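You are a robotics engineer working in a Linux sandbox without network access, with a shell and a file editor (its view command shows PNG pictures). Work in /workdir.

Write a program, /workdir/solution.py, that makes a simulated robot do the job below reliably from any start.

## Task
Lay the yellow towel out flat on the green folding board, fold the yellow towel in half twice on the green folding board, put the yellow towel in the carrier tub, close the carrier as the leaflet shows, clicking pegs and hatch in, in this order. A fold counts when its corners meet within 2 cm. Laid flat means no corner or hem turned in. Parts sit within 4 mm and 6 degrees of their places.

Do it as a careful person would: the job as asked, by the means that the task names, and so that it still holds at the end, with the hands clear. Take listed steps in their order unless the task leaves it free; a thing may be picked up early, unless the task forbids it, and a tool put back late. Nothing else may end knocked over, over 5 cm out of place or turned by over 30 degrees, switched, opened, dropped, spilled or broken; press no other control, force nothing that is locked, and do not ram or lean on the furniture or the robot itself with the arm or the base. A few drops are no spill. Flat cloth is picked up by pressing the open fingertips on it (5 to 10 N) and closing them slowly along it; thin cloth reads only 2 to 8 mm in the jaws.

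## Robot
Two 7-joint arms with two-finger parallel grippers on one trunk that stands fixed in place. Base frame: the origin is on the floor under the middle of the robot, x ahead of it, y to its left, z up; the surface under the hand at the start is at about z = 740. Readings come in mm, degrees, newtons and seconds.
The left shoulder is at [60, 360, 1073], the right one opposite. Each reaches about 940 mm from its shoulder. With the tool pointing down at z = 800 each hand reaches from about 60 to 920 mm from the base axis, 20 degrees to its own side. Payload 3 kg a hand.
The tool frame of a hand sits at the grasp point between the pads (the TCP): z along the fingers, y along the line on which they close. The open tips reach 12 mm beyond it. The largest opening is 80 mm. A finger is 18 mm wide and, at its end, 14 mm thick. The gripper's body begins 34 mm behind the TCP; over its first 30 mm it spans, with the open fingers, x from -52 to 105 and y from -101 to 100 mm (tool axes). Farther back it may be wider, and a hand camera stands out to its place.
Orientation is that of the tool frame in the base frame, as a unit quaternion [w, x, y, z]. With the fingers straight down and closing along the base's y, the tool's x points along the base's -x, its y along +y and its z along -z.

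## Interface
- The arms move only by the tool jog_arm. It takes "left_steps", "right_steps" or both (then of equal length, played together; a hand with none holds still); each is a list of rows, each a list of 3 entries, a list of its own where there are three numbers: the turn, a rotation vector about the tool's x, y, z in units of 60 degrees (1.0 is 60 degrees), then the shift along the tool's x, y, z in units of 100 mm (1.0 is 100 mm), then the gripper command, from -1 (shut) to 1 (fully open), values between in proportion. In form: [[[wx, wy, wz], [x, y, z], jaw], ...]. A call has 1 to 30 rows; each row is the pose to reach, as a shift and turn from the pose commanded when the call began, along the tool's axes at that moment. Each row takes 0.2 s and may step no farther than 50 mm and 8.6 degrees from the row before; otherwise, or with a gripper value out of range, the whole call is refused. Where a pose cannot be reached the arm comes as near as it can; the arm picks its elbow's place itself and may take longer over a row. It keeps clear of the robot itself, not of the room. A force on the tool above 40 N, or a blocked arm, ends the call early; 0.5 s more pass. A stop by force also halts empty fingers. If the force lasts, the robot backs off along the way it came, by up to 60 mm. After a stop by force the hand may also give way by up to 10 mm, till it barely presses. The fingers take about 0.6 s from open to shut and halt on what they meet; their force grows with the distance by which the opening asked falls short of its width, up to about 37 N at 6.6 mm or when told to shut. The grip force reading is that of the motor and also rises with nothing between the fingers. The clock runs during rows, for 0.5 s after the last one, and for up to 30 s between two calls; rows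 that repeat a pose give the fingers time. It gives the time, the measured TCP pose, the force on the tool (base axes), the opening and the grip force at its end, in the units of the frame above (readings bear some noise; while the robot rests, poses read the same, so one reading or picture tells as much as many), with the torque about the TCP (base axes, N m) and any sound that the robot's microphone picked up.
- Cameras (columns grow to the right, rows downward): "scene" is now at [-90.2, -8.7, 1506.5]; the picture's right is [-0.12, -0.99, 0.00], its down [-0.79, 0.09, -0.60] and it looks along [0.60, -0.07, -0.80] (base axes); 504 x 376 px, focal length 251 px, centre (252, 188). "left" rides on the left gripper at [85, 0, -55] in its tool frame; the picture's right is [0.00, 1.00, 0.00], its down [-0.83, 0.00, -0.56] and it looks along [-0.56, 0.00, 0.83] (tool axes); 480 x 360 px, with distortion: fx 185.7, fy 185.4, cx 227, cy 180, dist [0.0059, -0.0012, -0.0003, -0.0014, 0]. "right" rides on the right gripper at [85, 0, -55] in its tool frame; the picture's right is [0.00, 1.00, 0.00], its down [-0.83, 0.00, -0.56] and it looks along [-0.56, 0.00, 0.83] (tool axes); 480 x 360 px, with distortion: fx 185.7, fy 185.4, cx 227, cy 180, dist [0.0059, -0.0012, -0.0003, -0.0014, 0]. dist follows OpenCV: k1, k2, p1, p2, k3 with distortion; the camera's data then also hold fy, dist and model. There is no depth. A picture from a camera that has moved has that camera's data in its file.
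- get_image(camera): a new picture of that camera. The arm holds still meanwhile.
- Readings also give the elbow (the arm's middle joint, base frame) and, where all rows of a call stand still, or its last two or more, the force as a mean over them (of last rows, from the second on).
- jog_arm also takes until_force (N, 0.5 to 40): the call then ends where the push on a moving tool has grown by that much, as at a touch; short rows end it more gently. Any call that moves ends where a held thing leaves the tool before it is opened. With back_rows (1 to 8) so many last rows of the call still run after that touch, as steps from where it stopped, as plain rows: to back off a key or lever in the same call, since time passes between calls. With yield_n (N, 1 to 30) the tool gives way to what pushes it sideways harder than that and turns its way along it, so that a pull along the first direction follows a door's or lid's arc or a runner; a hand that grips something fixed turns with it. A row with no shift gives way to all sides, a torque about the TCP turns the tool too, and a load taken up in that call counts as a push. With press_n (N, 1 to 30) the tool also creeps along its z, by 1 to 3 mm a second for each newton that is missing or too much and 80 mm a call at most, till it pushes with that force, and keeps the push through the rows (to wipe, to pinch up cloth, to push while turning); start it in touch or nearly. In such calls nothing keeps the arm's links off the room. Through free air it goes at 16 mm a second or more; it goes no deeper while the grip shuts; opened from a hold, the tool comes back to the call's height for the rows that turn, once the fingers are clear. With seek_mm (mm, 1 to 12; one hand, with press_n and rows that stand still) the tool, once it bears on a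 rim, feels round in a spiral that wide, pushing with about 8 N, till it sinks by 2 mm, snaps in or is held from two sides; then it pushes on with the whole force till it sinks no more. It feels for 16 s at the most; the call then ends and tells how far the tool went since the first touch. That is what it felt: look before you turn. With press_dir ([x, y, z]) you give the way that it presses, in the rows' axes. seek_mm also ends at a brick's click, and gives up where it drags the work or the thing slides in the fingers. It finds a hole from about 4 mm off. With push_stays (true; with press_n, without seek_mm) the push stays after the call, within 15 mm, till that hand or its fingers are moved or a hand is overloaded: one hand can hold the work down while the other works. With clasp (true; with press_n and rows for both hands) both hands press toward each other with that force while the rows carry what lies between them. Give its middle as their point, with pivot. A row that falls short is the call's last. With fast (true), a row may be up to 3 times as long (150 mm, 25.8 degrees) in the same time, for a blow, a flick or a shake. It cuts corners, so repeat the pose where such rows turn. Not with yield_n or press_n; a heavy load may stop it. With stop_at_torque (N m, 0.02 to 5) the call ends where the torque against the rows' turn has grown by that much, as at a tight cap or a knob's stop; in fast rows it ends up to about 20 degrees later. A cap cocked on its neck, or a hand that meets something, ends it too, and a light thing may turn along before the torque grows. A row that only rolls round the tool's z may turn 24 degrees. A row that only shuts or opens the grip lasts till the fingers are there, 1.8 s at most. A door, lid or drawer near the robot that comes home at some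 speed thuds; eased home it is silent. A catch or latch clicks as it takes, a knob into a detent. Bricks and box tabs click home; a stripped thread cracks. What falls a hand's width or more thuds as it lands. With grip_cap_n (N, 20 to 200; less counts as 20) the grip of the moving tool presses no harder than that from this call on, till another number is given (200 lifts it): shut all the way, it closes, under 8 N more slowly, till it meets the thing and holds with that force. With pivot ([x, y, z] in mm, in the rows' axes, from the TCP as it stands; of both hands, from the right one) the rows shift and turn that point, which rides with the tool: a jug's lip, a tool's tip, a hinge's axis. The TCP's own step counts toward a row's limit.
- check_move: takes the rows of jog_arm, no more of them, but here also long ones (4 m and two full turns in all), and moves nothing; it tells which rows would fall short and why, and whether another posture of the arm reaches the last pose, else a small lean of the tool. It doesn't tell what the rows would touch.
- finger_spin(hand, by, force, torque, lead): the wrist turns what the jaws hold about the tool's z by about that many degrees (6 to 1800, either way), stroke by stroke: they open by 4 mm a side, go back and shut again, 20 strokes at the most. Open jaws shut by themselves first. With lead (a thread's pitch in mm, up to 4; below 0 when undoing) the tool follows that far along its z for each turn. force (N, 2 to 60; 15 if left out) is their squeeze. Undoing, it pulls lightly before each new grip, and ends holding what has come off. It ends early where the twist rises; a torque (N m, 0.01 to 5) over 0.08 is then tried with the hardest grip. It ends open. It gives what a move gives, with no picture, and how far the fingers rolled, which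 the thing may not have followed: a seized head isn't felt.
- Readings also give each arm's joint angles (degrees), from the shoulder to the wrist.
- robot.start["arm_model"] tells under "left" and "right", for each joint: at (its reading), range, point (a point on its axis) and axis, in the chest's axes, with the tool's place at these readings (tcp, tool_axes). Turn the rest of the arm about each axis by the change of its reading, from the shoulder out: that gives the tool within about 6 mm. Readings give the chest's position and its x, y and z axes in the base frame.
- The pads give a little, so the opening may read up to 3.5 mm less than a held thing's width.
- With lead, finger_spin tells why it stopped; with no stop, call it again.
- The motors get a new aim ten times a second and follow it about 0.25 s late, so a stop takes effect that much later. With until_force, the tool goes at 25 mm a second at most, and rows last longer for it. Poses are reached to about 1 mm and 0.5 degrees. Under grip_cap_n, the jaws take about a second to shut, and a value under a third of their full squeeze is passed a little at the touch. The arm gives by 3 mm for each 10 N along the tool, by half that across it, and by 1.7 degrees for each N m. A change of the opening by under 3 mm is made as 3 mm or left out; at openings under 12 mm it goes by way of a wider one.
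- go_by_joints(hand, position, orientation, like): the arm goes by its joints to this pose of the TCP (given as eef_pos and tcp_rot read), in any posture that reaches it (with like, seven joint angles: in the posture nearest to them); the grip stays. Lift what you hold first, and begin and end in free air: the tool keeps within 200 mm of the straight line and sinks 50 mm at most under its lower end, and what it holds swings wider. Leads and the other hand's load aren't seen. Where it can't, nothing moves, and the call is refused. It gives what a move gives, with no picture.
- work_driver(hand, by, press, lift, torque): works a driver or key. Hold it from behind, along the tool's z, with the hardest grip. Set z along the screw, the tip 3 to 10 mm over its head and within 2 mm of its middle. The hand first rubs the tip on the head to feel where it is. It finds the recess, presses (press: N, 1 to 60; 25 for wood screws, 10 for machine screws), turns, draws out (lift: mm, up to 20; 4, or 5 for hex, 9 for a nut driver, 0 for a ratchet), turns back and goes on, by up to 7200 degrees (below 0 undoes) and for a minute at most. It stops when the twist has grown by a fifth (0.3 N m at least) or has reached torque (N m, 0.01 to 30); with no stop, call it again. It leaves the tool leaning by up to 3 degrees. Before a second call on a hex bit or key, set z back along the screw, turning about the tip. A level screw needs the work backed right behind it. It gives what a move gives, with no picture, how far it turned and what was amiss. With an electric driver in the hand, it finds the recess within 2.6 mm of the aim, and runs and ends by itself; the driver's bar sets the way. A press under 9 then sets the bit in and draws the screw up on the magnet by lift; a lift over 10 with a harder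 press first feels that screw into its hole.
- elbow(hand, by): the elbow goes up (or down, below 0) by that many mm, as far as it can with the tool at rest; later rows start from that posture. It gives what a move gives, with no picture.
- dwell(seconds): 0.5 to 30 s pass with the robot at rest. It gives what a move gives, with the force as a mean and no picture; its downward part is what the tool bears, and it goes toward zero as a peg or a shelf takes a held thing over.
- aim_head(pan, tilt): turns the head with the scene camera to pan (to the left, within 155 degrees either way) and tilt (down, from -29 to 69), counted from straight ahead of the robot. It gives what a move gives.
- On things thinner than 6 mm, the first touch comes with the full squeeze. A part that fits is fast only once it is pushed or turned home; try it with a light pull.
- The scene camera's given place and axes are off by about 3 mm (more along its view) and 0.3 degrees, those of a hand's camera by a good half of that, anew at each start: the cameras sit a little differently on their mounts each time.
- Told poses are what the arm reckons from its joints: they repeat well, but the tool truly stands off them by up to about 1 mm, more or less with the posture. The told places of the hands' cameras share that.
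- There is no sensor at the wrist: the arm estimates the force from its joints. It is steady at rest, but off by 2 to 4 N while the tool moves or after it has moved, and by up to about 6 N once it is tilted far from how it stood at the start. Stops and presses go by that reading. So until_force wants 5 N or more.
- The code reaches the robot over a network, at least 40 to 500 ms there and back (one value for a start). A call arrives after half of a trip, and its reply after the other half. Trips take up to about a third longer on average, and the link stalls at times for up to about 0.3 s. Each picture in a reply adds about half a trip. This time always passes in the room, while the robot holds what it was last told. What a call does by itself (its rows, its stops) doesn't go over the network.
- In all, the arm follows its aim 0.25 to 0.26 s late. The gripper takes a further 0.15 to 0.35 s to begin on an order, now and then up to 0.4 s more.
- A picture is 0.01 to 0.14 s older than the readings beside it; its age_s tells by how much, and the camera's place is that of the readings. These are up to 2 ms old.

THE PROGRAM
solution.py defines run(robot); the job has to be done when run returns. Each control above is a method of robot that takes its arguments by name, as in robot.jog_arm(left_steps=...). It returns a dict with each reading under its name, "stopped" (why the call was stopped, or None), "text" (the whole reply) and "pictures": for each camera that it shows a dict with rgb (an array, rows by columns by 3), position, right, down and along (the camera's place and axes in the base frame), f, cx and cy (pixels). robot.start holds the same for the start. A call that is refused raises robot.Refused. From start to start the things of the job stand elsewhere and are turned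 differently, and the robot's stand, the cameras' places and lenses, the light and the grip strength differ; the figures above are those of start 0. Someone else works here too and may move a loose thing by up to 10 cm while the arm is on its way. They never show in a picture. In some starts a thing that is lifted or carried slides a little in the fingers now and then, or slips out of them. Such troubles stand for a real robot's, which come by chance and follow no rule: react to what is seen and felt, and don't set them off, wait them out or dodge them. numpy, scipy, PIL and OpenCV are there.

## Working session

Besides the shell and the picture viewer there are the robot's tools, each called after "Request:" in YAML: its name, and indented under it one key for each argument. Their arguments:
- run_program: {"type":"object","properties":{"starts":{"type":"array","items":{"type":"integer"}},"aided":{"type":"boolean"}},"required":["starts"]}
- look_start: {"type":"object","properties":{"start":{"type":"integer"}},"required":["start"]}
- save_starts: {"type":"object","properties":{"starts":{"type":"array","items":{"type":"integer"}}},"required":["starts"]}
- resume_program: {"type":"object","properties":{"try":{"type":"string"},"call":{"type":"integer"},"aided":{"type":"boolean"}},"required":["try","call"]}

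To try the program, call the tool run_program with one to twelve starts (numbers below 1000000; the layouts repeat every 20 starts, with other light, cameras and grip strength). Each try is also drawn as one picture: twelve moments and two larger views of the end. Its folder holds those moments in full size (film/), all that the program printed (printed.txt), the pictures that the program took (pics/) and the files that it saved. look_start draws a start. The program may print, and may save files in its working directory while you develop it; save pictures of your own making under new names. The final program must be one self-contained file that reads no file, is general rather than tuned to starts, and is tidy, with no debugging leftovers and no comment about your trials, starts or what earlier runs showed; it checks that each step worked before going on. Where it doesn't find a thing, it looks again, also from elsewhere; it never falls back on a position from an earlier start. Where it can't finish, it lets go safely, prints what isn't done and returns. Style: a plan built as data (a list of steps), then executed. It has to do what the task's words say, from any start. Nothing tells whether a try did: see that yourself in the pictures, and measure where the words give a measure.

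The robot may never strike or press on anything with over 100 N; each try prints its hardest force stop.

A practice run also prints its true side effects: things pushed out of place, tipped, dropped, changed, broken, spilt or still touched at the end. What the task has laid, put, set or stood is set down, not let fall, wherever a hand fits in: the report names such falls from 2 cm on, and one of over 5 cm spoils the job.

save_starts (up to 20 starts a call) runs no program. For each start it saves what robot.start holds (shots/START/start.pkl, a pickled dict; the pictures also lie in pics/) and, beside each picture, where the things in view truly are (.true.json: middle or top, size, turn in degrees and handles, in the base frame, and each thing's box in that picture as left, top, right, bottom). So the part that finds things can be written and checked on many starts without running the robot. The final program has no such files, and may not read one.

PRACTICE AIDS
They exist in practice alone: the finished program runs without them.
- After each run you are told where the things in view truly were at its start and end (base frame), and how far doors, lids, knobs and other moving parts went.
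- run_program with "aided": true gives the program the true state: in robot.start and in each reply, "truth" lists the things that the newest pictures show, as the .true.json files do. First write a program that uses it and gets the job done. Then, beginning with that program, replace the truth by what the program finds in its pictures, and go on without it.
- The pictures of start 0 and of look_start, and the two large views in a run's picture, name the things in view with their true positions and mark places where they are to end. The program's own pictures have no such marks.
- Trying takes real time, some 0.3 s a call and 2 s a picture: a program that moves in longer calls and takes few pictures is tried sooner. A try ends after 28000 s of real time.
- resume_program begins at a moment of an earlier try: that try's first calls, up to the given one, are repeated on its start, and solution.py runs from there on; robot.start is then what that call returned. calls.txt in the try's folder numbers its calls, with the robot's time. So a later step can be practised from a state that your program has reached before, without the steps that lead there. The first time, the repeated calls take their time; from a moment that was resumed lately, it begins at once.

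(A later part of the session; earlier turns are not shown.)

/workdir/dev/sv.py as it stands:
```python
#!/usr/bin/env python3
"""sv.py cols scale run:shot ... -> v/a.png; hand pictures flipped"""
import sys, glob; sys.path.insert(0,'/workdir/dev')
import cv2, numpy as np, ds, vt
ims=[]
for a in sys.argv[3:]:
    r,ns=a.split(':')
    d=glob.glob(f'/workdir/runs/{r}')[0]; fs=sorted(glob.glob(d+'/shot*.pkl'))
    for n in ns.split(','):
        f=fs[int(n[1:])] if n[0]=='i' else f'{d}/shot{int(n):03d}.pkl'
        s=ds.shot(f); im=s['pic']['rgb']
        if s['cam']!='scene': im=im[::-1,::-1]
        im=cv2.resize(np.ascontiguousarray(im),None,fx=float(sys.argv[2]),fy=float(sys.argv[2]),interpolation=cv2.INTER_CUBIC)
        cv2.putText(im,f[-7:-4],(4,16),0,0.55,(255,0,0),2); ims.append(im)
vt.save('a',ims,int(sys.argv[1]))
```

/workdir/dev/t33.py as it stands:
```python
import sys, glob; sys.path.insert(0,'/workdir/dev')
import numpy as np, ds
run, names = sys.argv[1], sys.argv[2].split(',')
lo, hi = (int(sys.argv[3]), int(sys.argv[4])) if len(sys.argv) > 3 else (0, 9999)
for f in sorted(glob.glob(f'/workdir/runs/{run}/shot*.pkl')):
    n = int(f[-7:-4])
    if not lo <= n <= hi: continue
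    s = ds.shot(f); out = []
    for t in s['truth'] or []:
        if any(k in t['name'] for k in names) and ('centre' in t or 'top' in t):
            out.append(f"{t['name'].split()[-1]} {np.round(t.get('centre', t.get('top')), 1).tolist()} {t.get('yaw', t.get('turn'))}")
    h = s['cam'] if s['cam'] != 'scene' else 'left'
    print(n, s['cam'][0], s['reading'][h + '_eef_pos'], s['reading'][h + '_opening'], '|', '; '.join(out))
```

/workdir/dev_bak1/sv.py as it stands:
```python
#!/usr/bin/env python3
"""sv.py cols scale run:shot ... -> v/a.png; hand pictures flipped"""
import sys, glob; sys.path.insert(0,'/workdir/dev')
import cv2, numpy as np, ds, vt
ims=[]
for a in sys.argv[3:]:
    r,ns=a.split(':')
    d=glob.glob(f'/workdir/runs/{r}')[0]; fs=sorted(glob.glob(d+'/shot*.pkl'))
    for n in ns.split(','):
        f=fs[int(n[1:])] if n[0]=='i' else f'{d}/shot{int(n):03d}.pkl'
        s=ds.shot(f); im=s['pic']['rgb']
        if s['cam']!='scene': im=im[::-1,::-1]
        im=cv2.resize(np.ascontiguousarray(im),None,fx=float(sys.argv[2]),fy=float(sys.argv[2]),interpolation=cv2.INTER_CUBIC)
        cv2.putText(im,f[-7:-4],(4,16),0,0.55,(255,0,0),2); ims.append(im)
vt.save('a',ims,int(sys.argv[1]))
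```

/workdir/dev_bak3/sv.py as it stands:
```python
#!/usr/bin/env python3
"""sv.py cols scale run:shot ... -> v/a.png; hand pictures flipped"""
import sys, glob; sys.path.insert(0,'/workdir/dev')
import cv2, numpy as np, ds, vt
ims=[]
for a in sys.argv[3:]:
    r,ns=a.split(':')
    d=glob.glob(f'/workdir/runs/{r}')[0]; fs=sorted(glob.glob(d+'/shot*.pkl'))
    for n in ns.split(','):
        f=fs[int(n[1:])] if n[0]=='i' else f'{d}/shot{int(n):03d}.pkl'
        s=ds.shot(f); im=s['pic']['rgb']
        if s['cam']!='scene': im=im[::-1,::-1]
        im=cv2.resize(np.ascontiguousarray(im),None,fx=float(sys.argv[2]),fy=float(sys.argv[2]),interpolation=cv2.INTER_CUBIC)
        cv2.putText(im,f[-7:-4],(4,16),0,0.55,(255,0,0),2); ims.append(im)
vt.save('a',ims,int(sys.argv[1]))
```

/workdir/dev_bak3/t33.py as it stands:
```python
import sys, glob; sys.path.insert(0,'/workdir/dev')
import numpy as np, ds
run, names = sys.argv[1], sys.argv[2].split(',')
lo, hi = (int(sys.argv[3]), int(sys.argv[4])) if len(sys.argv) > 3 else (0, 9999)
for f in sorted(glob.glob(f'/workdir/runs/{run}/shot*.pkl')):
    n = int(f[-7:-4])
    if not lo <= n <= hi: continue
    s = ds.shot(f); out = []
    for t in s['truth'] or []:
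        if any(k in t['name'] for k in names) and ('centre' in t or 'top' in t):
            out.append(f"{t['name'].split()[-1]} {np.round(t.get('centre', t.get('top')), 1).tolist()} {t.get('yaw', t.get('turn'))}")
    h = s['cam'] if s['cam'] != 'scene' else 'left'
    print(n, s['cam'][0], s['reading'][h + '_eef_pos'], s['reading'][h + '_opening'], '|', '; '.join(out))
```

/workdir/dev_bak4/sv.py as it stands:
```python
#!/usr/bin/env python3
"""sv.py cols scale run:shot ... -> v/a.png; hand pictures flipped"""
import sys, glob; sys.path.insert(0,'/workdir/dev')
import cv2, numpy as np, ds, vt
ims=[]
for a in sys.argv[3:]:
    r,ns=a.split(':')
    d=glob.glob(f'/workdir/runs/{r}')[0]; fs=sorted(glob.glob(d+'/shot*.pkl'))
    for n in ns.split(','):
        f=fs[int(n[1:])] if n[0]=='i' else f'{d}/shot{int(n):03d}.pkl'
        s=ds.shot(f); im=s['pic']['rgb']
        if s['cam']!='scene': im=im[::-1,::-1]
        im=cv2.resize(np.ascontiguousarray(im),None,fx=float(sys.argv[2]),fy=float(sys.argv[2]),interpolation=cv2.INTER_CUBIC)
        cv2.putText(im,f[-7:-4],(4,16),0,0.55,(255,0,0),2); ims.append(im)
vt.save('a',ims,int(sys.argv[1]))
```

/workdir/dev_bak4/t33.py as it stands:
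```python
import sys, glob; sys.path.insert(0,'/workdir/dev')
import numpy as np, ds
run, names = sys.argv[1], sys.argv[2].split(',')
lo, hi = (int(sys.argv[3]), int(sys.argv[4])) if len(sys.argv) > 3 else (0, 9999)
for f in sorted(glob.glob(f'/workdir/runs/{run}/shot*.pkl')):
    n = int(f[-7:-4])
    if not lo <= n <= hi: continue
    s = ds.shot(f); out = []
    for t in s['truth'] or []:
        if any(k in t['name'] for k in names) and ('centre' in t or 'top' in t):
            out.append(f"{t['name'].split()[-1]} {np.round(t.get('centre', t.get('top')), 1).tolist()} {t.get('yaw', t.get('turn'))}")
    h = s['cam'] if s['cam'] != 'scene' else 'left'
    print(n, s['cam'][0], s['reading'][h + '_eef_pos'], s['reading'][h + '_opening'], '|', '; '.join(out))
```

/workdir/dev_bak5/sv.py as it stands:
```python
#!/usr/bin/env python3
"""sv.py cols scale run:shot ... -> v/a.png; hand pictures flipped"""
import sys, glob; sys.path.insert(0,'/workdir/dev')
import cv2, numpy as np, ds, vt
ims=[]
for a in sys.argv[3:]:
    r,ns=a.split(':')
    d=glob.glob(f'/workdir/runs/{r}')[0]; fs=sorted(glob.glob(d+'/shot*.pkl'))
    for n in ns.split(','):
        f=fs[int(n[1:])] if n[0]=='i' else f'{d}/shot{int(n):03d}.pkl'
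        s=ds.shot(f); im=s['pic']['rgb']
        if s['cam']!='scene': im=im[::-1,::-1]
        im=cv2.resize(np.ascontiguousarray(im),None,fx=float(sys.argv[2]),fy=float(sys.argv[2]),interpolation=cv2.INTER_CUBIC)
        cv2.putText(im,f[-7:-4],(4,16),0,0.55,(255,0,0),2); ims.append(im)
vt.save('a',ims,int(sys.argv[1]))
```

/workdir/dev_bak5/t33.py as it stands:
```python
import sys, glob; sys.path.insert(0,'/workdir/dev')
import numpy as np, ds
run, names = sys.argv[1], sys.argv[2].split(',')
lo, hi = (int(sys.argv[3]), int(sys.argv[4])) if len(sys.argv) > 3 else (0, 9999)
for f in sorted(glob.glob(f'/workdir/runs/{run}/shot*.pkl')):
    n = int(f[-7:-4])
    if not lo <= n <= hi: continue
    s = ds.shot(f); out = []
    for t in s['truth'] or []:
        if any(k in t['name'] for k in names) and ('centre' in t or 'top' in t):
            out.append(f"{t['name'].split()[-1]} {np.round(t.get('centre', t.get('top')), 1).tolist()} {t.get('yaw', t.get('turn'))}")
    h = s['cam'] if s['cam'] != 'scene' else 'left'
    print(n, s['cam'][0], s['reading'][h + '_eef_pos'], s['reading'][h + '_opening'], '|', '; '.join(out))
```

```bash
cd /workdir/dev; cat sec.sh; awk '/== click the near peg/{f=1} f' ../runs/045_start88/log.txt | cut -c1-210 | head -120
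```

```text
#!/bin/bash
# sec.sh RUN from to : log lines between calls
awk -v a=$2 -v b=$3 '/^#/{n=substr($1,2)+0} n>=a && n<=b' /workdir/runs/$1/log.txt | grep -v ' picture ' | sed -e "s/, 'press_dir.*//" -e 's/; the commanded pose.*//' -e 's/the force on the tool changed by as much as was asked/until/' | cut -c1-${4:-170}
== click the near peg in 255
#256 t583 go_ l [488.9,426.7,1002.9] F [-1,-1,0] op 79.9 g 0 J [-3,6,-4,119,-3,89,-6]  
#257 picture left
#258 t586 go_ l [665.8,185.1,912.] F [0,0,0] op 79.9 g 0 J [19,34,-5,91,7,72,11]  
#259 t587 jog l [666.3,185.5,845.6] F [0,0,-1] op 79.9 g 0 J [19,40,-4,92,8,65,10]  
#260 picture left
PLAN peg near direct inf best 8.0 left [549.2,505.9,876.] take z [0,0,-10] 0.1 put z [0,0,-10] 0.0 w 20.0 40.0
#261 t592 jog l [666.2,186.3,913.1] F [1,1,-2] op 79.9 g 0 J [19,34,-5,92,7,71,11]  
#262 t594 go_ l [658.3,188.2,903.4] F [1,1,0] op 79.9 g 0 J [25,25,-9,111,6,45,22]  
#263 t595 jog l [658.6,188.5,818.9] F [0,0,0] op 79.9 g 0 J [24,34,-8,110,7,36,21]  
#264 picture left
CORR peg near [-0.7,-0.3,0.] 0.4 88.1
#265 t597 jog l [656.6,187.7,818.4] F [0,0,0] op 40.0 g 0 J [24,34,-8,111,8,36,21]  
#266 t599 jog l [657.6,188.,779.6] F [-3,1,1] op 40.0 g 0 J [23,39,-7,110,8,32,20]  {'until_force': 12}
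#267 t601 jog l [656.8,187.3,753.2] F [-2,1,1] op 40.0 g 0 J [23,42,-6,109,9,30,20]  {'until_force': 10}
#268 t604 jog l [657.,187.2,753.6] F [-2,1,0] op 18.5 g 32 J [23,42,-6,108,9,30,20]  
#269 t607 jog l [657.4,188.3,798.1] F [0,1,-2] op 18.5 g 33 J [23,36,-7,110,8,34,20]  
#270 t608 jog l [656.9,188.,899.3] F [-1,0,-1] op 18.5 g 32 J [24,25,-8,111,5,44,22]  
#271 t610 go_ l [549.1,506.5,920.] F [0,0,-2] op 18.5 g 32 J [-5,7,-11,135,2,38,72]  
#272 t614 jog l [549.,505.9,879.2] F [0,0,2] op 18.5 g 32 J [-6,12,-11,136,4,33,71]  {'until_force': 7}
#273 t616 jog l [549.,505.,878.3] F [-2,1,-1] op 40.0 g 0 J [-5,12,-11,136,4,32,71]  
#274 t617 jog l [549.,506.2,925.2] F [-1,1,-2] op 40.0 g 0 J [-5,6,-12,135,2,39,73]  
#275 t619 jog l [549.,506.2,925.4] F [-1,1,-2] op 79.9 g 0 J [-5,6,-12,135,2,39,73]  
#276 t622 go_ l [561.8,505.8,970.9] F [-2,-1,-1] op 79.9 g 0 J [-10,12,-5,117,-4,68,-13]  
#277 picture left
PLAN peg near direct 6.4 best 6.4 left home take z [0,-10,-1] 1.7 put z [1,0,-10] 4.7 w 20.0 40.0
#278 t629 go_ l [549.1,554.9,1050.1] F [-2,-2,1] op 79.9 g 0 J [-54,30,14,99,53,113,-136]  
#279 t631 jog l [548.1,555.2,913.2] F [-3,2,3] op 79.9 g 0 J [-52,44,12,97,48,106,-145]  
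#280 picture left
CORR peg near [-0.3,-0.,0.] 0.0 59.7
#281 t633 jog l [548.4,555.2,913.] F [-3,1,3] op 40.0 g 0 J [-52,44,12,97,48,105,-145]  
#282 t635 jog l [549.2,529.5,893.7] F [-2,2,3] op 40.0 g 0 J [-51,44,13,100,49,102,-147]  {'until_force': 12}
#283 t637 jog l [549.6,512.9,881.] F [-2,0,2] op 40.0 g 0 J [-50,44,13,102,49,100,-148]  {'until_force': 10}
#284 t640 jog l [549.4,513.3,881.1] F [-3,1,1] op 18.9 g 31 J [-50,44,13,102,49,100,-148]  
#285 t642 jog l [549.7,512.9,925.9] F [-3,1,1] op 18.9 g 31 J [-51,39,14,105,50,102,-146]  
   via [-42.,54.,44.,84.,63.,56.,-100.]
#286 t647 go_ l [828.2,337.9,986.9] F [-3,0,3] op 18.9 g 31 J [-42,54,43,84,63,56,-100]  
#287 go_by_joints REFUSED it found no way there; nothing moved [-123,19,118,159,145,-28,27]
#288 t650 go_ l [698.,421.2,1041.8] F [-2,0,1] op 18.9 g 32 J [-81,34,79,122,104,16,-35]  
#289 go_by_joints REFUSED it found no way there; nothing moved [-123,19,118,159,145,-28,27]
#290 t652 go_ l [533.1,425.8,958.3] F [-1,0,-1] op 18.9 g 31 J [-102,26,99,141,123,-6,-3]  
#291 t654 go_ l [297.7,426.5,891.5] F [1,1,0] op 18.9 g 31 J [-120,20,117,160,141,-29,31]  
#292 t656 jog l [296.8,426.8,857.7] F [-8,1,6] op 18.9 g 31 J [-107,14,102,160,142,-21,30]  
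#293 picture left
LINE peg near [-2.5,-0.8,0.] 0.1 80.7
#294 t662 jog l [298.9,425.,815.] F [0,-1,4] op 18.9 g 32 J [-66,10,66,163,126,-11,51]  {'until_force': 7}
    | stopped in row 24 (left hand): the force on the tool changed by as much as was asked; the commanded pose now lies on the row's line, as far along as the tool got
LACK [3.,-0.6,-2.4] [-0.2,-1.3,4.4] [4.,13.,23.]
#295 t664 jog l [298.9,424.7,816.] F [-1,0,1] op 18.9 g 32 J [-67,10,67,163,127,-12,51]  {'press_n': 11, 'press_dir': [-0.10382270117297188, -0.001996590407172536, 0.9945938167653637]}
PUSH 11 {} [298.9,424.7,816.]
#296 t666 jog l [298.9,425.3,815.] F [-3,1,4] op 18.9 g 32 J [-66,10,66,163,126,-12,52]  {'press_n': 17, 'press_dir': [-0.10382270117297188, -0.00010392662780077264, 0.9945958153543598]}
    | stopped in row 3 (left hand): the force on the tool passed its limit at 40 N (the readings are from after the stop); the commanded pose is now the measured one
PUSH 17 {} [298.9,425.3,815.]
LACK [3.,-0.3,-2.4]
#297 t668 jog l [299.,425.1,816.1] F [-2,1,0] op 40.0 g 0 J [-67,10,67,163,127,-12,51]  
#298 t669 jog l [298.3,425.8,860.1] F [-1,0,-4] op 40.0 g 0 J [-108,13,103,160,144,-21,28]  
#299 t671 jog l [299.2,425.8,860.1] F [-2,0,-3] op 0.0 g 27 J [-108,13,103,159,144,-21,28]  
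#300 t673 jog l [299.1,425.,849.6] F [-1,2,1] op 0.0 g 27 J [-99,12,95,160,143,-19,30]  {'until_force': 7}
    | stopped in row 5 (left hand): the force on the tool changed by as much as was asked; the commanded pose now lies on the row's line, as far along as the tool got
#301 t675 jog l [299.5,425.,849.2] F [-3,1,14] op 0.0 g 27 J [-98,12,94,159,142,-19,30]  {'press_n': 14, 'press_dir': [-0.1038228049225296, 0.0, 0.9945958099539823]}
PUSH 14 {} [299.5,425.,849.2]
#302 t678 jog l [299.8,425.3,849.] F [-3,1,20] op 0.0 g 27 J [-97,12,93,159,142,-19,30]  {'press_n': 22, 'press_dir': [-0.10183659253470159, 0.0019967959320529726, 0.9947991361209192]}
PUSH 22 {} [299.8,425.3,849.]
#303 t680 jog l [299.7,425.3,848.5] F [-6,1,31] op 0.0 g 28 J [-97,12,92,159,142,-19,31]  {'press_n': 30, 'press_dir': [-0.1018384895523104, 0.0018948555072736066, 0.9947991413186436]}
PUSH 30 {} [299.7,425.3,848.5]
PROUD peg near 17.1
#304 t681 jog l [298.1,425.2,855.8] F [-2,0,-2] op 0.0 g 27 J [-105,12,100,160,144,-20,28]  
TROUBLE Trouble('the peg near does not click in') 
#305 t684 jog l [298.1,425.2,855.8] F [-2,0,-2] op 40.0 g 0 J [-105,12,100,160,144,-20,28]  
#306 t686 jog l [298.1,425.6,925.] F [-1,-2,-3] op 40.0 g 0 J [-143,18,135,156,158,-33,12]  
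== click the near peg in 306
#307 t687 jog l [298.1,425.1,925.6] F [-1,-1,-3] op 79.9 g 0 J [-143,18,135,156,158,-33,12]  
   via [-110.,29.,97.,135.,107.,3.,13.]
#308 t690 go_ l [585.8,525.,1014.5] F [-2,2,0] op 79.9 g 0 J [-110,29,97,135,105,2,14]  
#309 t693 go_ l [621.7,374.,950.2] F [0,0,1] op 79.9 g 0 J [-54,17,44,127,52,46,4]  
#310 t695 go_ l [489.3,425.5,1003.3] F [0,-1,0] op 79.9 g 0 J [-2,6,-5,119,-3,88,-6]  
#311 picture left
   via [-93.,39.,97.,106.,-38.,78.,1.]
#312 t699 go_ l [546.8,431.8,950.1] F [-2,0,-1] op 79.9 g 0 J [-45,22,43,112,-20,83,-3]  
#313 t702 go_ l [620.4,503.,1133.1] F [-1,0,-1] op 79.9 g 0 J [-94,37,96,106,-36,77,0]  
#314 t704 go_ l [316.,425.4,904.4] F [0,0,1] op 79.9 g 0 J [-127,62,105,163,-57,82,33]  
#315 picture left
PLAN peg near direct 9.9 best 9.9 left home take z [1,0,-10] 5.0 put z [1,0,-10] 4.9 w 20.0 40.0
#316 t710 go_ l [463.3,324.7,1019.2] F [-4,0,1] op 79.9 g 0 J [-132,45,120,164,38,26,36]  
#317 t714 go_ l [296.9,424.6,916.4] F [0,0,0] op 79.9 g 0 J [-138,26,139,164,138,-29,37]  
#318 t715 jog l [296.7,425.2,881.9] F [0,0,-1] op 79.9 g 0 J [-120,18,115,160,144,-26,27]  
#319 picture left
#320 t717 jog l [297.,425.2,916.8] F [-1,-2,-2] op 79.9 g 0 J [-138,27,137,164,138,-30,36]  
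#321 t720 go_ l [461.9,323.3,1019.5] F [-1,2,2] op 79.9 g 0 J [-132,46,120,164,38,26,36]  
#322 t723 go_ l [313.9,424.6,904.8] F [0,-2,0] op 79.9 g 0 J [-127,62,105,163,-57,82,33]  
#323 picture left
AGAIN peg near [0.2,-0.1,0.]
#324 t727 go_ l [462.4,324.,1019.2] F [-3,-2,1] op 79.9 g 0 J [-132,45,121,164,38,26,36]  
#325 t730 go_ l [296.8,425.4,916.5] F [1,1,-2] op 79.9 g 0 J [-138,27,138,165,137,-29,38]  
#326 t732 jog l [296.5,424.4,882.9] F [-2,-1,0] op 79.9 g 0 J [-119,18,115,160,144,-27,28]  
#327 t733 jog l [296.7,425.,881.9] F [-2,-1,1] op 40.0 g 0 J [-119,17,115,160,144,-26,29]  
#328 t735 jog l [297.,424.9,843.4] F [0,1,0] op 40.0 g 0 J [-94,11,90,160,142,-18,31]  {'until_force': 12}
#329 t737 jog l [297.3,424.6,817.9] F [-2,0,0] op 40.0 g 0 J [-70,11,69,162,130,-12,45]  {'until_force': 10}
#330 t740 jog l [297.2,424.6,818.] F [-2,0,0] op 18.9 g 35 J [-70,11,69,162,130,-12,45]  
#331 t742 jog l [296.2,424.3,861.7] F [0,2,-2] op 18.9 g 35 J [-111,13,106,160,146,-21,26]  
#332 t744 jog l [295.9,424.3,895.7] F [0,0,-2] op 18.9 g 35 J [-125,19,121,159,145,-29,28]  
#333 t745 go_ l [295.9,426.1,891.] F [0,-1,0] op 18.9 g 34 J [-121,21,118,160,141,-29,32]  
#334 t746 jog l [296.,423.9,857.8] F [-2,1,0] op 18.9 g 35 J [-108,14,104,160,142,-21,31]  
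#335 picture left
LINE peg near [0.2,0.6,0.] 0.0 81.8
#336 t752 jog l [295.9,426.6,817.8] F [0,2,1] op 18.9 g 35 J [-71,10,70,163,128,-12,49]  {'until_force': 7}
    | stopped in row 23 (left hand): the force on the tool changed by as much as was asked; the commanded pose now lies on the row's line, as far along as the tool got
LACK [-0.,0.8,0.4] [-0.2,1.5,1.1] [-18.,19.,16.]
#337 t754 jog l [296.,426.6,817.7] F [1,2,1] op 18.9 g 35 J [-70,10,70,163,128,-12,49]  {'press_n': 11, 'press_dir': [-0.10382238992554277, 0.0002078526324835691, 0.9945958315554272]}
PUSH 11 {} [296.,426.6,817.7]
#338 t757 jog l [295.8,426.1,816.9] F [-2,2,12] op 18.9 g 35 J [-69,10,68,163,127,-12,50]  {'press_n': 17, 'press_dir': [-0.10580608545860762, 0.0021022929381342356, 0.9943845597374933]}
PUSH 17 {} [295.8,426.1,816.9]
#339 t759 jog l [295.9,426.2,815.5] F [-2,2,20] op 18.9 g 36 J [-66,9,66,164,126,-11,52]  {'press_n': 24, 'press_dir': [-0.10381577172321792, 0.006093643045222667, 0.9945778768180753]}
PUSH 24 {} [295.9,426.2,815.5]
LACK [-0.,0.4,-1.9]
#340 t762 jog l [295.8,425.9,816.] F [-1,2,-1] op 40.0 g 0 J [-67,10,67,164,126,-11,52]  
#341 t764 jog l [296.3,426.6,858.1] F [-2,0,-1] op 40.0 g 0 J [-109,13,104,160,144,-20,28]  
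#342 t766 jog l [295.3,426.4,860.1] F [-1,0,-2] op 0.0 g 27 J [-109,13,104,160,144,-21,28]  
#343 t767 jog l [295.8,426.2,849.3] F [-2,1,0] op 0.0 g 28 J [-102,12,96,160,143,-19,29]  {'until_force': 7}
    | stopped in row 5 (left hand): the force on the tool changed by as much as was asked; the commanded pose now lies on the row's line, as far along as the tool got
```

```bash
cd /workdir/dev; awk '/== click the near peg/{f=1} f' ../runs/045_start97/log.txt | grep -v picture | sed -e "s/, 'press_dir.*//" -e 's/; the commanded pose.*//' -e 's/the force on the tool changed by as much as was asked/until/' | cut -c1-170 | awk '/LINE/{f=1} f' | head -50; python3 t33.py 045_start88 'cover peg' 277 340
```

```text
LINE peg near [2.1,0.6,0.] 0.0 77.6
#251 t546 jog l [299.3,328.,815.4] F [0,0,3] op 18.8 g 31 J [-123,-13,116,161,-129,-16,-55]  {'until_force': 7}
    | stopped in row 23 (left hand): until
LACK [0.8,-0.2,-1.6] [0.1,0.,3.] [7.,8.,2.]
#252 t549 jog l [299.3,327.9,815.3] F [0,0,8] op 18.8 g 31 J [-123,-13,116,161,-129,-16,-56]  {'press_n': 11
PUSH 11 {} [299.3,327.9,815.3]
#253 t551 jog l [299.2,327.8,815.2] F [-1,1,14] op 18.8 g 30 J [-123,-13,116,161,-129,-15,-56]  {'press_n': 17
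PUSH 17 {} [299.2,327.8,815.2]
#254 t553 jog l [299.1,327.7,815.] F [-2,1,20] op 18.8 g 30 J [-124,-13,116,162,-128,-15,-57]  {'press_n': 24
PUSH 24 {} [299.1,327.7,815.]
LACK [0.6,-0.5,-2.]
#255 t556 jog l [299.1,327.7,815.2] F [1,0,1] op 39.9 g 0 J [-123,-13,116,162,-128,-15,-56]  
#256 t558 jog l [299.2,327.7,856.7] F [0,0,0] op 39.9 g 0 J [-89,-13,85,158,-145,-23,-35]  
#257 t559 jog l [298.8,327.5,859.] F [0,-1,-1] op 0.0 g 27 J [-88,-13,85,158,-145,-24,-35]  
#258 t562 jog l [299.4,328.,837.6] F [0,-1,2] op 0.0 g 26 J [-104,-12,100,159,-139,-20,-43]  {'until_force': 7}
    | stopped in row 10 (left hand): until
#259 t564 jog l [299.6,327.9,837.2] F [-2,0,12] op 0.0 g 27 J [-105,-13,100,159,-139,-20,-43]  {'press_n': 14
PUSH 14 {} [299.6,327.9,837.2]
#260 t566 jog l [299.7,327.8,837.1] F [-3,0,22] op 0.0 g 27 J [-105,-13,100,159,-139,-20,-43]  {'press_n': 22
PUSH 22 {} [299.7,327.8,837.1]
#261 t569 jog l [299.5,327.8,836.9] F [-4,0,28] op 0.0 g 26 J [-105,-13,101,159,-139,-20,-44]  {'press_n': 30
PUSH 30 {} [299.5,327.8,836.9]
PROUD peg near 5.9
#262 t570 jog l [298.9,328.1,856.1] F [0,0,-1] op 0.0 g 27 J [-89,-13,86,159,-145,-23,-36]  
TROUBLE Trouble('the peg near does not click in') 
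#263 t572 jog l [298.9,328.1,855.9] F [0,0,-1] op 40.1 g 0 J [-89,-13,86,159,-145,-23,-36]  
#264 t574 jog l [298.9,327.8,919.1] F [0,-1,-1] op 40.1 g 0 J [-39,-14,41,155,-164,-33,-12]  
    | left hand out of reach, approached as far as the arm can: row 6 (row 6: joint 5, 6 at its end (1 is at the shoulder); short by 6.0 mm and 0.0 degrees)
== click the near peg in 264
#265 t575 jog l [298.8,327.7,919.1] F [0,-1,-1] op 80.0 g 0 J [-39,-14,41,155,-164,-33,-12]  
#266 t576 jog l [298.8,328.,919.9] F [0,-1,-1] op 80.0 g 0 J [-39,-14,41,155,-164,-33,-12]  
    | left hand out of reach, approached as far as the arm can: row 1 (row 1: joint 5, 6 at its end (1 is at the shoulder); short by 33.0 mm and 0.0 degrees)
#267 t579 go_ l [616.4,355.6,1031.1] F [2,-2,0] op 80.0 g 0 J [-18,-4,20,138,-80,28,-6]  
#268 t582 go_ l [489.5,326.8,1002.9] F [2,-1,0] op 80.0 g 0 J [2,6,1,120,2,89,3]  
#270 t586 go_ l [159.4,960.4,1080.3] F [2,-1,-1] op 80.0 g 0 J [-73,10,-8,104,1,66,-2]  
#271 t589 go_ r [739.,-409.3,1008.2] F [0,-1,0] op 79.8 g 0 J [-10,29,6,86,1,69,33]  
#272 t592 go_ r [317.5,327.4,938.5] F [-2,1,3] op 79.8 g 0 J [51,49,23,68,-1,72,68]  
#273 t594 jog r [316.8,327.8,904.8] F [-2,0,2] op 79.8 g 0 J [51,51,22,69,-2,69,68]  
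PLAN peg near direct 11.4 best 11.4 left home take z [1,0,-10] 6.2 put z [1,0,-10] 5.2 w 20.0 40.0
#275 t598 jog r [315.1,327.8,937.5] F [0,0,2] op 79.8 g 0 J [51,49,23,68,-1,72,68]  
#276 t600 go_ r [738.8,-409.8,1007.9] F [0,0,0] op 79.8 g 0 J [-12,29,8,86,0,69,33]  
#277 t604 go_ r [161.9,-960.2,1079.9] F [0,-1,0] op 79.8 g 0 J [-74,10,-7,104,1,66,-1]  
#278 t606 go_ l [496.2,752.5,1106.2] F [1,1,1] op 80.0 g 0 J [-63,-7,19,133,-69,17,-22]  
#279 t609 go_ l [301.2,326.7,916.1] F [3,0,0] op 80.0 g 0 J [-52,-24,45,162,-141,-31,-41]  
#280 t610 jog l [300.1,327.1,881.7] F [-1,0,0] op 80.0 g 0 J [-72,-14,70,157,-150,-28,-29]  
   via [-91.,32.,103.,156.,-133.,-18.,-23.]
#282 t614 go_ l [322.7,115.5,999.1] F [0,0,-1] op 80.0 g 0 J [-92,31,103,156,-130,-20,-26]  
#283 t617 go_ l [318.,326.9,904.7] F [2,-2,0] op 80.0 g 0 J [-106,75,101,163,-61,89,55]  
AGAIN peg near [0.1,1.3,0.]
#285 t620 jog l [317.8,326.5,938.3] F [1,-2,-1] op 80.0 g 0 J [-107,76,108,162,-55,92,54]  
277 l [561.8, 505.8, 970.9] 79.9 | peg [702.0, 370.0, 750.0] -170.0; peg [549.0, 498.0, 876.0] 0.0
280 l [548.1, 555.2, 913.2] 79.9 | peg [702.0, 370.0, 750.0] -170.0; peg [549.0, 498.0, 876.0] 0.0
293 l [296.8, 426.8, 857.7] 18.9 | peg [312.0, 427.0, 866.0] -16.0
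311 l [489.3, 425.5, 1003.3] 79.9 | peg [702.0, 370.0, 750.0] -170.0
315 l [316.0, 425.4, 904.4] 79.9 | peg [300.0, 425.0, 819.0] -11.0
319 l [296.7, 425.2, 881.9] 79.9 | 
323 l [313.9, 424.6, 904.8] 79.9 | peg [300.0, 425.0, 819.0] -11.0
335 l [296.0, 423.9, 857.8] 18.9 | peg [299.0, 424.0, 860.0] -11.0
```

```bash
cd /workdir/dev; python3 sv.py 2 1.5 045_start88:293 045_start88:315 045_start88:319 045_start88:335
```

```text
(no output)
```

View /workdir/v/a.png

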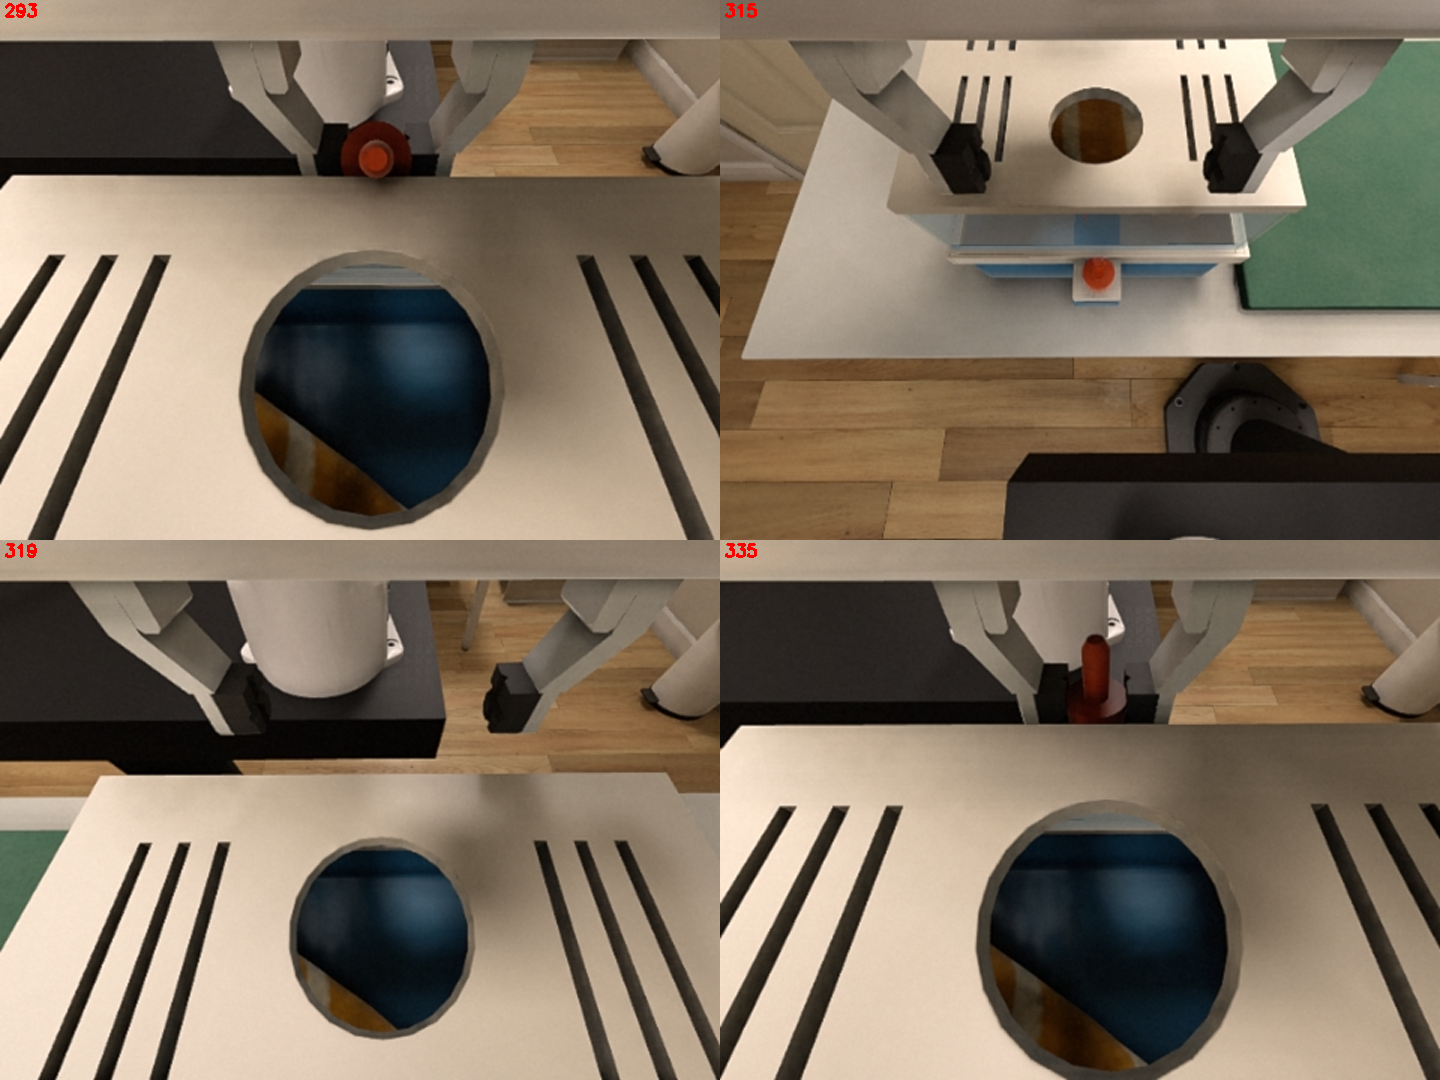

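```bash
cd /workdir/dev; awk '/== click the near peg/{f=1} f' ../runs/045_start97/log.txt | sed -e "s/, 'press_dir.*//" -e 's/; the commanded pose.*//' -e 's/the force on the tool changed by as much as was asked/until/' | cut -c1-170 | awk '/LINE/{exit} {print}' | tail -22; python3 t33.py 045_start97 'cover peg' 230 290; cat p3_arm.py
```

```text
#231 picture left
#232 t506 jog l [545.1,456.7,1013.5] F [1,1,-1] op 79.6 g 0 J [-44,25,10,114,59,106,-142]  
#233 t510 go_ l [557.5,407.4,987.5] F [0,0,-1] op 79.6 g 0 J [-6,7,1,120,-2,70,-4]  
#234 t511 jog l [558.1,407.3,971.3] F [0,-1,1] op 79.6 g 0 J [-6,8,1,121,-2,68,-4]  
#235 picture left
AGAIN peg near [-0.2,0.2,0.]
#236 t512 jog l [558.1,407.4,1004.4] F [1,-1,0] op 79.6 g 0 J [-6,6,1,119,-2,72,-4]  
#237 t516 go_ l [545.2,456.,995.7] F [0,-1,0] op 79.6 g 0 J [-44,27,11,113,58,106,-144]  
#238 t518 jog l [545.4,457.,912.3] F [1,1,0] op 79.6 g 0 J [-43,37,10,110,55,101,-150]  
#239 t519 jog l [545.7,456.1,910.8] F [1,1,0] op 39.5 g 0 J [-43,37,10,110,55,101,-150]  
#240 t521 jog l [544.9,431.3,892.3] F [1,2,1] op 39.5 g 0 J [-42,38,11,113,57,98,-151]  {'until_force': 12}
#241 t523 jog l [546.2,414.8,881.6] F [1,3,1] op 39.5 g 0 J [-41,39,12,114,57,96,-152]  {'until_force': 10}
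#242 t525 jog l [546.1,414.3,881.6] F [1,3,0] op 18.6 g 33 J [-41,39,12,114,57,96,-153]  
#243 t528 jog l [546.,414.7,925.7] F [2,0,-3] op 18.6 g 35 J [-42,33,13,116,58,98,-149]  
   via [-71.,12.,30.,91.,1.,50.,-124.]
#244 t532 go_ l [580.2,841.6,1227.7] F [0,0,1] op 18.6 g 34 J [-71,12,30,91,1,50,-124]  
#245 t535 go_ l [644.3,572.8,1122.4] F [1,1,2] op 18.6 g 34 J [-54,-3,30,127,-71,13,-82]  
#246 go_by_joints REFUSED it found no way there; nothing moved [-51,-18,45,164,-141,-25,-41]
#247 t537 go_ l [537.8,391.9,996.2] F [2,2,2] op 18.6 g 34 J [-52,-11,38,146,-106,-6,-62]  
#248 t539 go_ l [297.4,327.5,892.3] F [4,-2,3] op 18.8 g 34 J [-50,-18,44,164,-142,-24,-41]  
#249 t541 jog l [294.8,328.3,855.6] F [0,1,3] op 18.8 g 31 J [-89,-10,89,158,-154,-22,-25]  
#250 picture left
231 l [545.5, 457.2, 912.0] 79.6 | peg [546.0, 398.0, 876.0] 180.0; peg [628.0, 2.0, 750.0] -57.0
235 l [558.1, 407.3, 971.3] 79.6 | peg [546.0, 398.0, 876.0] 180.0; peg [628.0, 2.0, 750.0] -57.0
250 l [294.8, 328.3, 855.6] 18.8 | peg [307.0, 328.0, 859.0] 16.0; peg [628.0, 2.0, 750.0] -57.0
269 l [489.5, 326.8, 1002.9] 80.0 | peg [310.0, 328.0, 820.0] 14.0; peg [628.0, 2.0, 750.0] -57.0
274 r [316.8, 327.8, 904.8] 79.8 | peg [310.0, 328.0, 820.0] 14.0; peg [628.0, 2.0, 750.0] -57.0
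281 l [300.1, 327.1, 881.7] 80.0 | peg [310.0, 328.0, 820.0] 14.0; peg [628.0, 2.0, 750.0] -57.0
284 l [318.0, 326.9, 904.7] 80.0 | peg [310.0, 328.0, 820.0] 14.0; peg [628.0, 2.0, 750.0] -57.0
# ---------------------------------------------------------------- arms and obstacles

class Arm:
    """Kinematics of one arm, for many postures at once."""

    def __init__(self, model, chest):
        self.zero = np.array(model['at'], float)
        self.low, self.high = np.array(model['range'], float).T
        self.low[3], self.high[3] = ELBOW_RANGE
        self.points = carry(chest, model['point'])
        self.axes = unit(model['axis']) @ chest[:3, :3].T
        axes = Rotation.from_matrix(np.array(model['tool_axes'], float).T).as_matrix()
        self.tool = chest @ frame(model['tcp'], axes)

    def forward(self, angles):
        """Tool poses, and a point and the axis of each joint."""
        moved = np.tile(np.eye(4), (len(angles), 1, 1))
        points, axes = [], []
        for point, axis, angle in zip(self.points, self.axes, np.radians(angles - self.zero).T):
            points.append(moved[:, :3, :3] @ point + moved[:, :3, 3])
            axes.append(moved[:, :3, :3] @ axis)
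            skew = np.cross(np.eye(3), axis)
            joint = np.tile(np.eye(4), (len(angles), 1, 1))
            joint[:, :3, :3] += (np.sin(angle)[:, None, None] * skew
                                 + (1 - np.cos(angle))[:, None, None] * (skew @ skew))
            joint[:, :3, 3] = point - joint[:, :3, :3] @ point
            moved = moved @ joint
        return moved @ self.tool, np.stack(points, 1), np.stack(axes, 1)

    def strain(self, angles):
        """How awkward postures are, and the slope of that."""
        under = np.clip(1 - (angles - self.low) / JOINT_ROOM, 0, None)
        over = np.clip(1 - (self.high - angles) / JOINT_ROOM, 0, None)
        twist = np.array([0, 0, 0.4, 0, 0.2, 0, 0]) / 90 ** 2
        cost = (2 * under ** 2 + 2 * over ** 2 + twist * angles ** 2).sum(1)
        return cost, 4 * (over - under) / JOINT_ROOM + 2 * twist * angles

    def refine(self, poses, angles, rounds=12, easing=0, free_roll=False):
        """Postures that reach the poses, and their strain: the nearest ones, unless some rounds go to easing them."""
        low, high = self.low + 1, self.high - 1
        if free_roll:
            low[6], high[6] = -np.inf, np.inf
        for count in range(rounds):
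            reached, points, axes = self.forward(angles)
            swing = poses[:, :3, :3] @ reached[:, :3, :3].transpose(0, 2, 1)
            error = np.hstack([(poses[:, :3, 3] - reached[:, :3, 3]) / 200, rotation_vectors(swing)])
            levers = np.cross(axes, reached[:, None, :3, 3] - points) / 200
            jacobian = np.concatenate([levers, axes], 2).transpose(0, 2, 1)
            ease = np.clip(-2.0 * self.strain(angles)[1], -0.15, 0.15) * (count < easing)
            rest = error[..., None] - jacobian @ ease[..., None]
            gram = jacobian @ jacobian.transpose(0, 2, 1) + 0.004 * np.eye(6)
            step = ease + (jacobian.transpose(0, 2, 1) @ np.linalg.solve(gram, rest))[..., 0]
            step /= np.maximum(1, np.abs(step).max(1, keepdims=True) / 0.6)
            angles = np.clip(angles + np.degrees(step), low, high)
        apart = np.linalg.norm(points[:, 4] - self.points[1] * [1, -1, 1], axis=1) - OTHER_SHOULDER_ROOM
        nimble = np.linalg.svd(jacobian * np.repeat([0.2, 1], 3)[:, None], compute_uv=False)[:, -1]
        cost = self.strain(angles)[0] + np.clip(1 - apart / 25, 0, 1) ** 2 + (NEAR_SINGULAR / (nimble + 1e-9)) ** 2
        return angles, np.where((np.linalg.norm(error, axis=1) < 0.004) & (apart > 0), cost, np.inf)

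    def postures(self, poses):
        """From each of the usual postures in turn, one that reaches each pose, and its strain."""
        out = poses[:, :3, 3] - self.points[0]
        facing = np.degrees(np.arctan2(out[:, 1], out[:, 0])) * np.sign(self.axes[0, 2])
        seeds = np.concatenate([np.array(seed, float) + np.outer(facing, np.eye(7)[0]) for seed in POSTURES])
        targets = np.concatenate([poses] * len(POSTURES))
        angles, _ = self.refine(targets, seeds, 8, free_roll=True)
        middle = (self.low[6] + self.high[6]) / 2
        angles[:, 6] = middle + wrap(angles[:, 6] - middle)
        return self.refine(targets, angles, 20, easing=17)

    def solve(self, poses):
        """The easiest posture for each pose, and its strain (infinite out of reach)."""
        return easiest(*self.postures(np.asarray(poses)))

    def links(self, angles):
        """Tool poses, and balls (x, y, z, radius) that hold the forearm and the wrist."""
        poses, points, _ = self.forward(angles)
        shares = np.linspace(0, 1, 6)[None, :, None]
        centres = points[:, 3, None] * (1 - shares) + points[:, 4, None] * shares
        return poses, np.concatenate([centres, np.full((len(angles), 6, 1), 68.0)], 2)


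def easiest(angles, costs):
    """Of the postures found for each pose, the one that costs least."""
    costs = costs.reshape(len(POSTURES), -1)
    return angles.reshape(*costs.shape, 7)[costs.argmin(0), np.arange(costs.shape[1])], costs.min(0)


def hand_balls(opening, margin=0.0):
    """The hand as balls (x, y, z, radius) in the tool frame; the fingertips get no margin."""
    half = opening / 2
    tips = [lattice([-8, 8], side * (half + np.array([1, 13])), [0, 11], [1]) for side in (-1, 1)]
    parts = [lattice([-11, 11], side * (half + np.array([out - 10, out])), [z], [1])
             for side in (-1, 1) for out, z in ((21, -12), (29, -24))]
    parts += [lattice([-14, 14], np.linspace(-92, 92, 15), [-40], [6]),
              lattice([-14, 14], np.linspace(-96, 96, 9), [-56], [8]),
              lattice([-22, 22], np.linspace(-90, 90, 7), [-80, -100], [11]),
              lattice([-49, -31], [-12, 12], [-48, -63, -78], [4]),
              lattice([0], [0], [-125, -160, -200], [50]),
              lattice([0], [0], [-240], [55])]
    parts += [lattice([x], [-11, 11], [z], [3]) for x, z in ((93, -50), (76, -62), (108, -68), (92, -80), (52, -82))]
    return np.vstack([np.vstack(tips), np.vstack(parts) + [0, 0, 0, margin]])


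def box(pose, low, high):
    """An obstacle from two corners in a thing's frame: the way into its axes, and its half sizes."""
    low, high = np.array(low, float), np.array(high, float)
    return np.linalg.inv(pose @ frame((low + high) / 2)), (high - low) / 2


def clearance(balls, boxes):
    """Least distance from each set of balls to the boxes."""
    least = np.full(len(balls), np.inf)
    centres = balls[..., :3].reshape(-1, 3).T
    for inward, half in boxes:
        beyond = np.abs(inward[:3, :3] @ centres + inward[:3, 3:]) - half[:, None]
        distance = np.sqrt((np.maximum(beyond, 0) ** 2).sum(0)) + np.minimum(beyond.max(0), 0)
        least = np.minimum(least, (distance.reshape(balls.shape[:2]) - balls[..., 3]).min(1))
    return least


def posed(balls, poses):
    """Balls of the tool frame in the base frame, for each tool pose."""
    poses = np.asarray(poses)
    centres = balls[:, :3] @ poses[:, :3, :3].transpose(0, 2, 1) + poses[:, None, :3, 3]
    return np.concatenate([centres, np.broadcast_to(balls[:, 3:], centres.shape[:2] + (1,))], 2)
```

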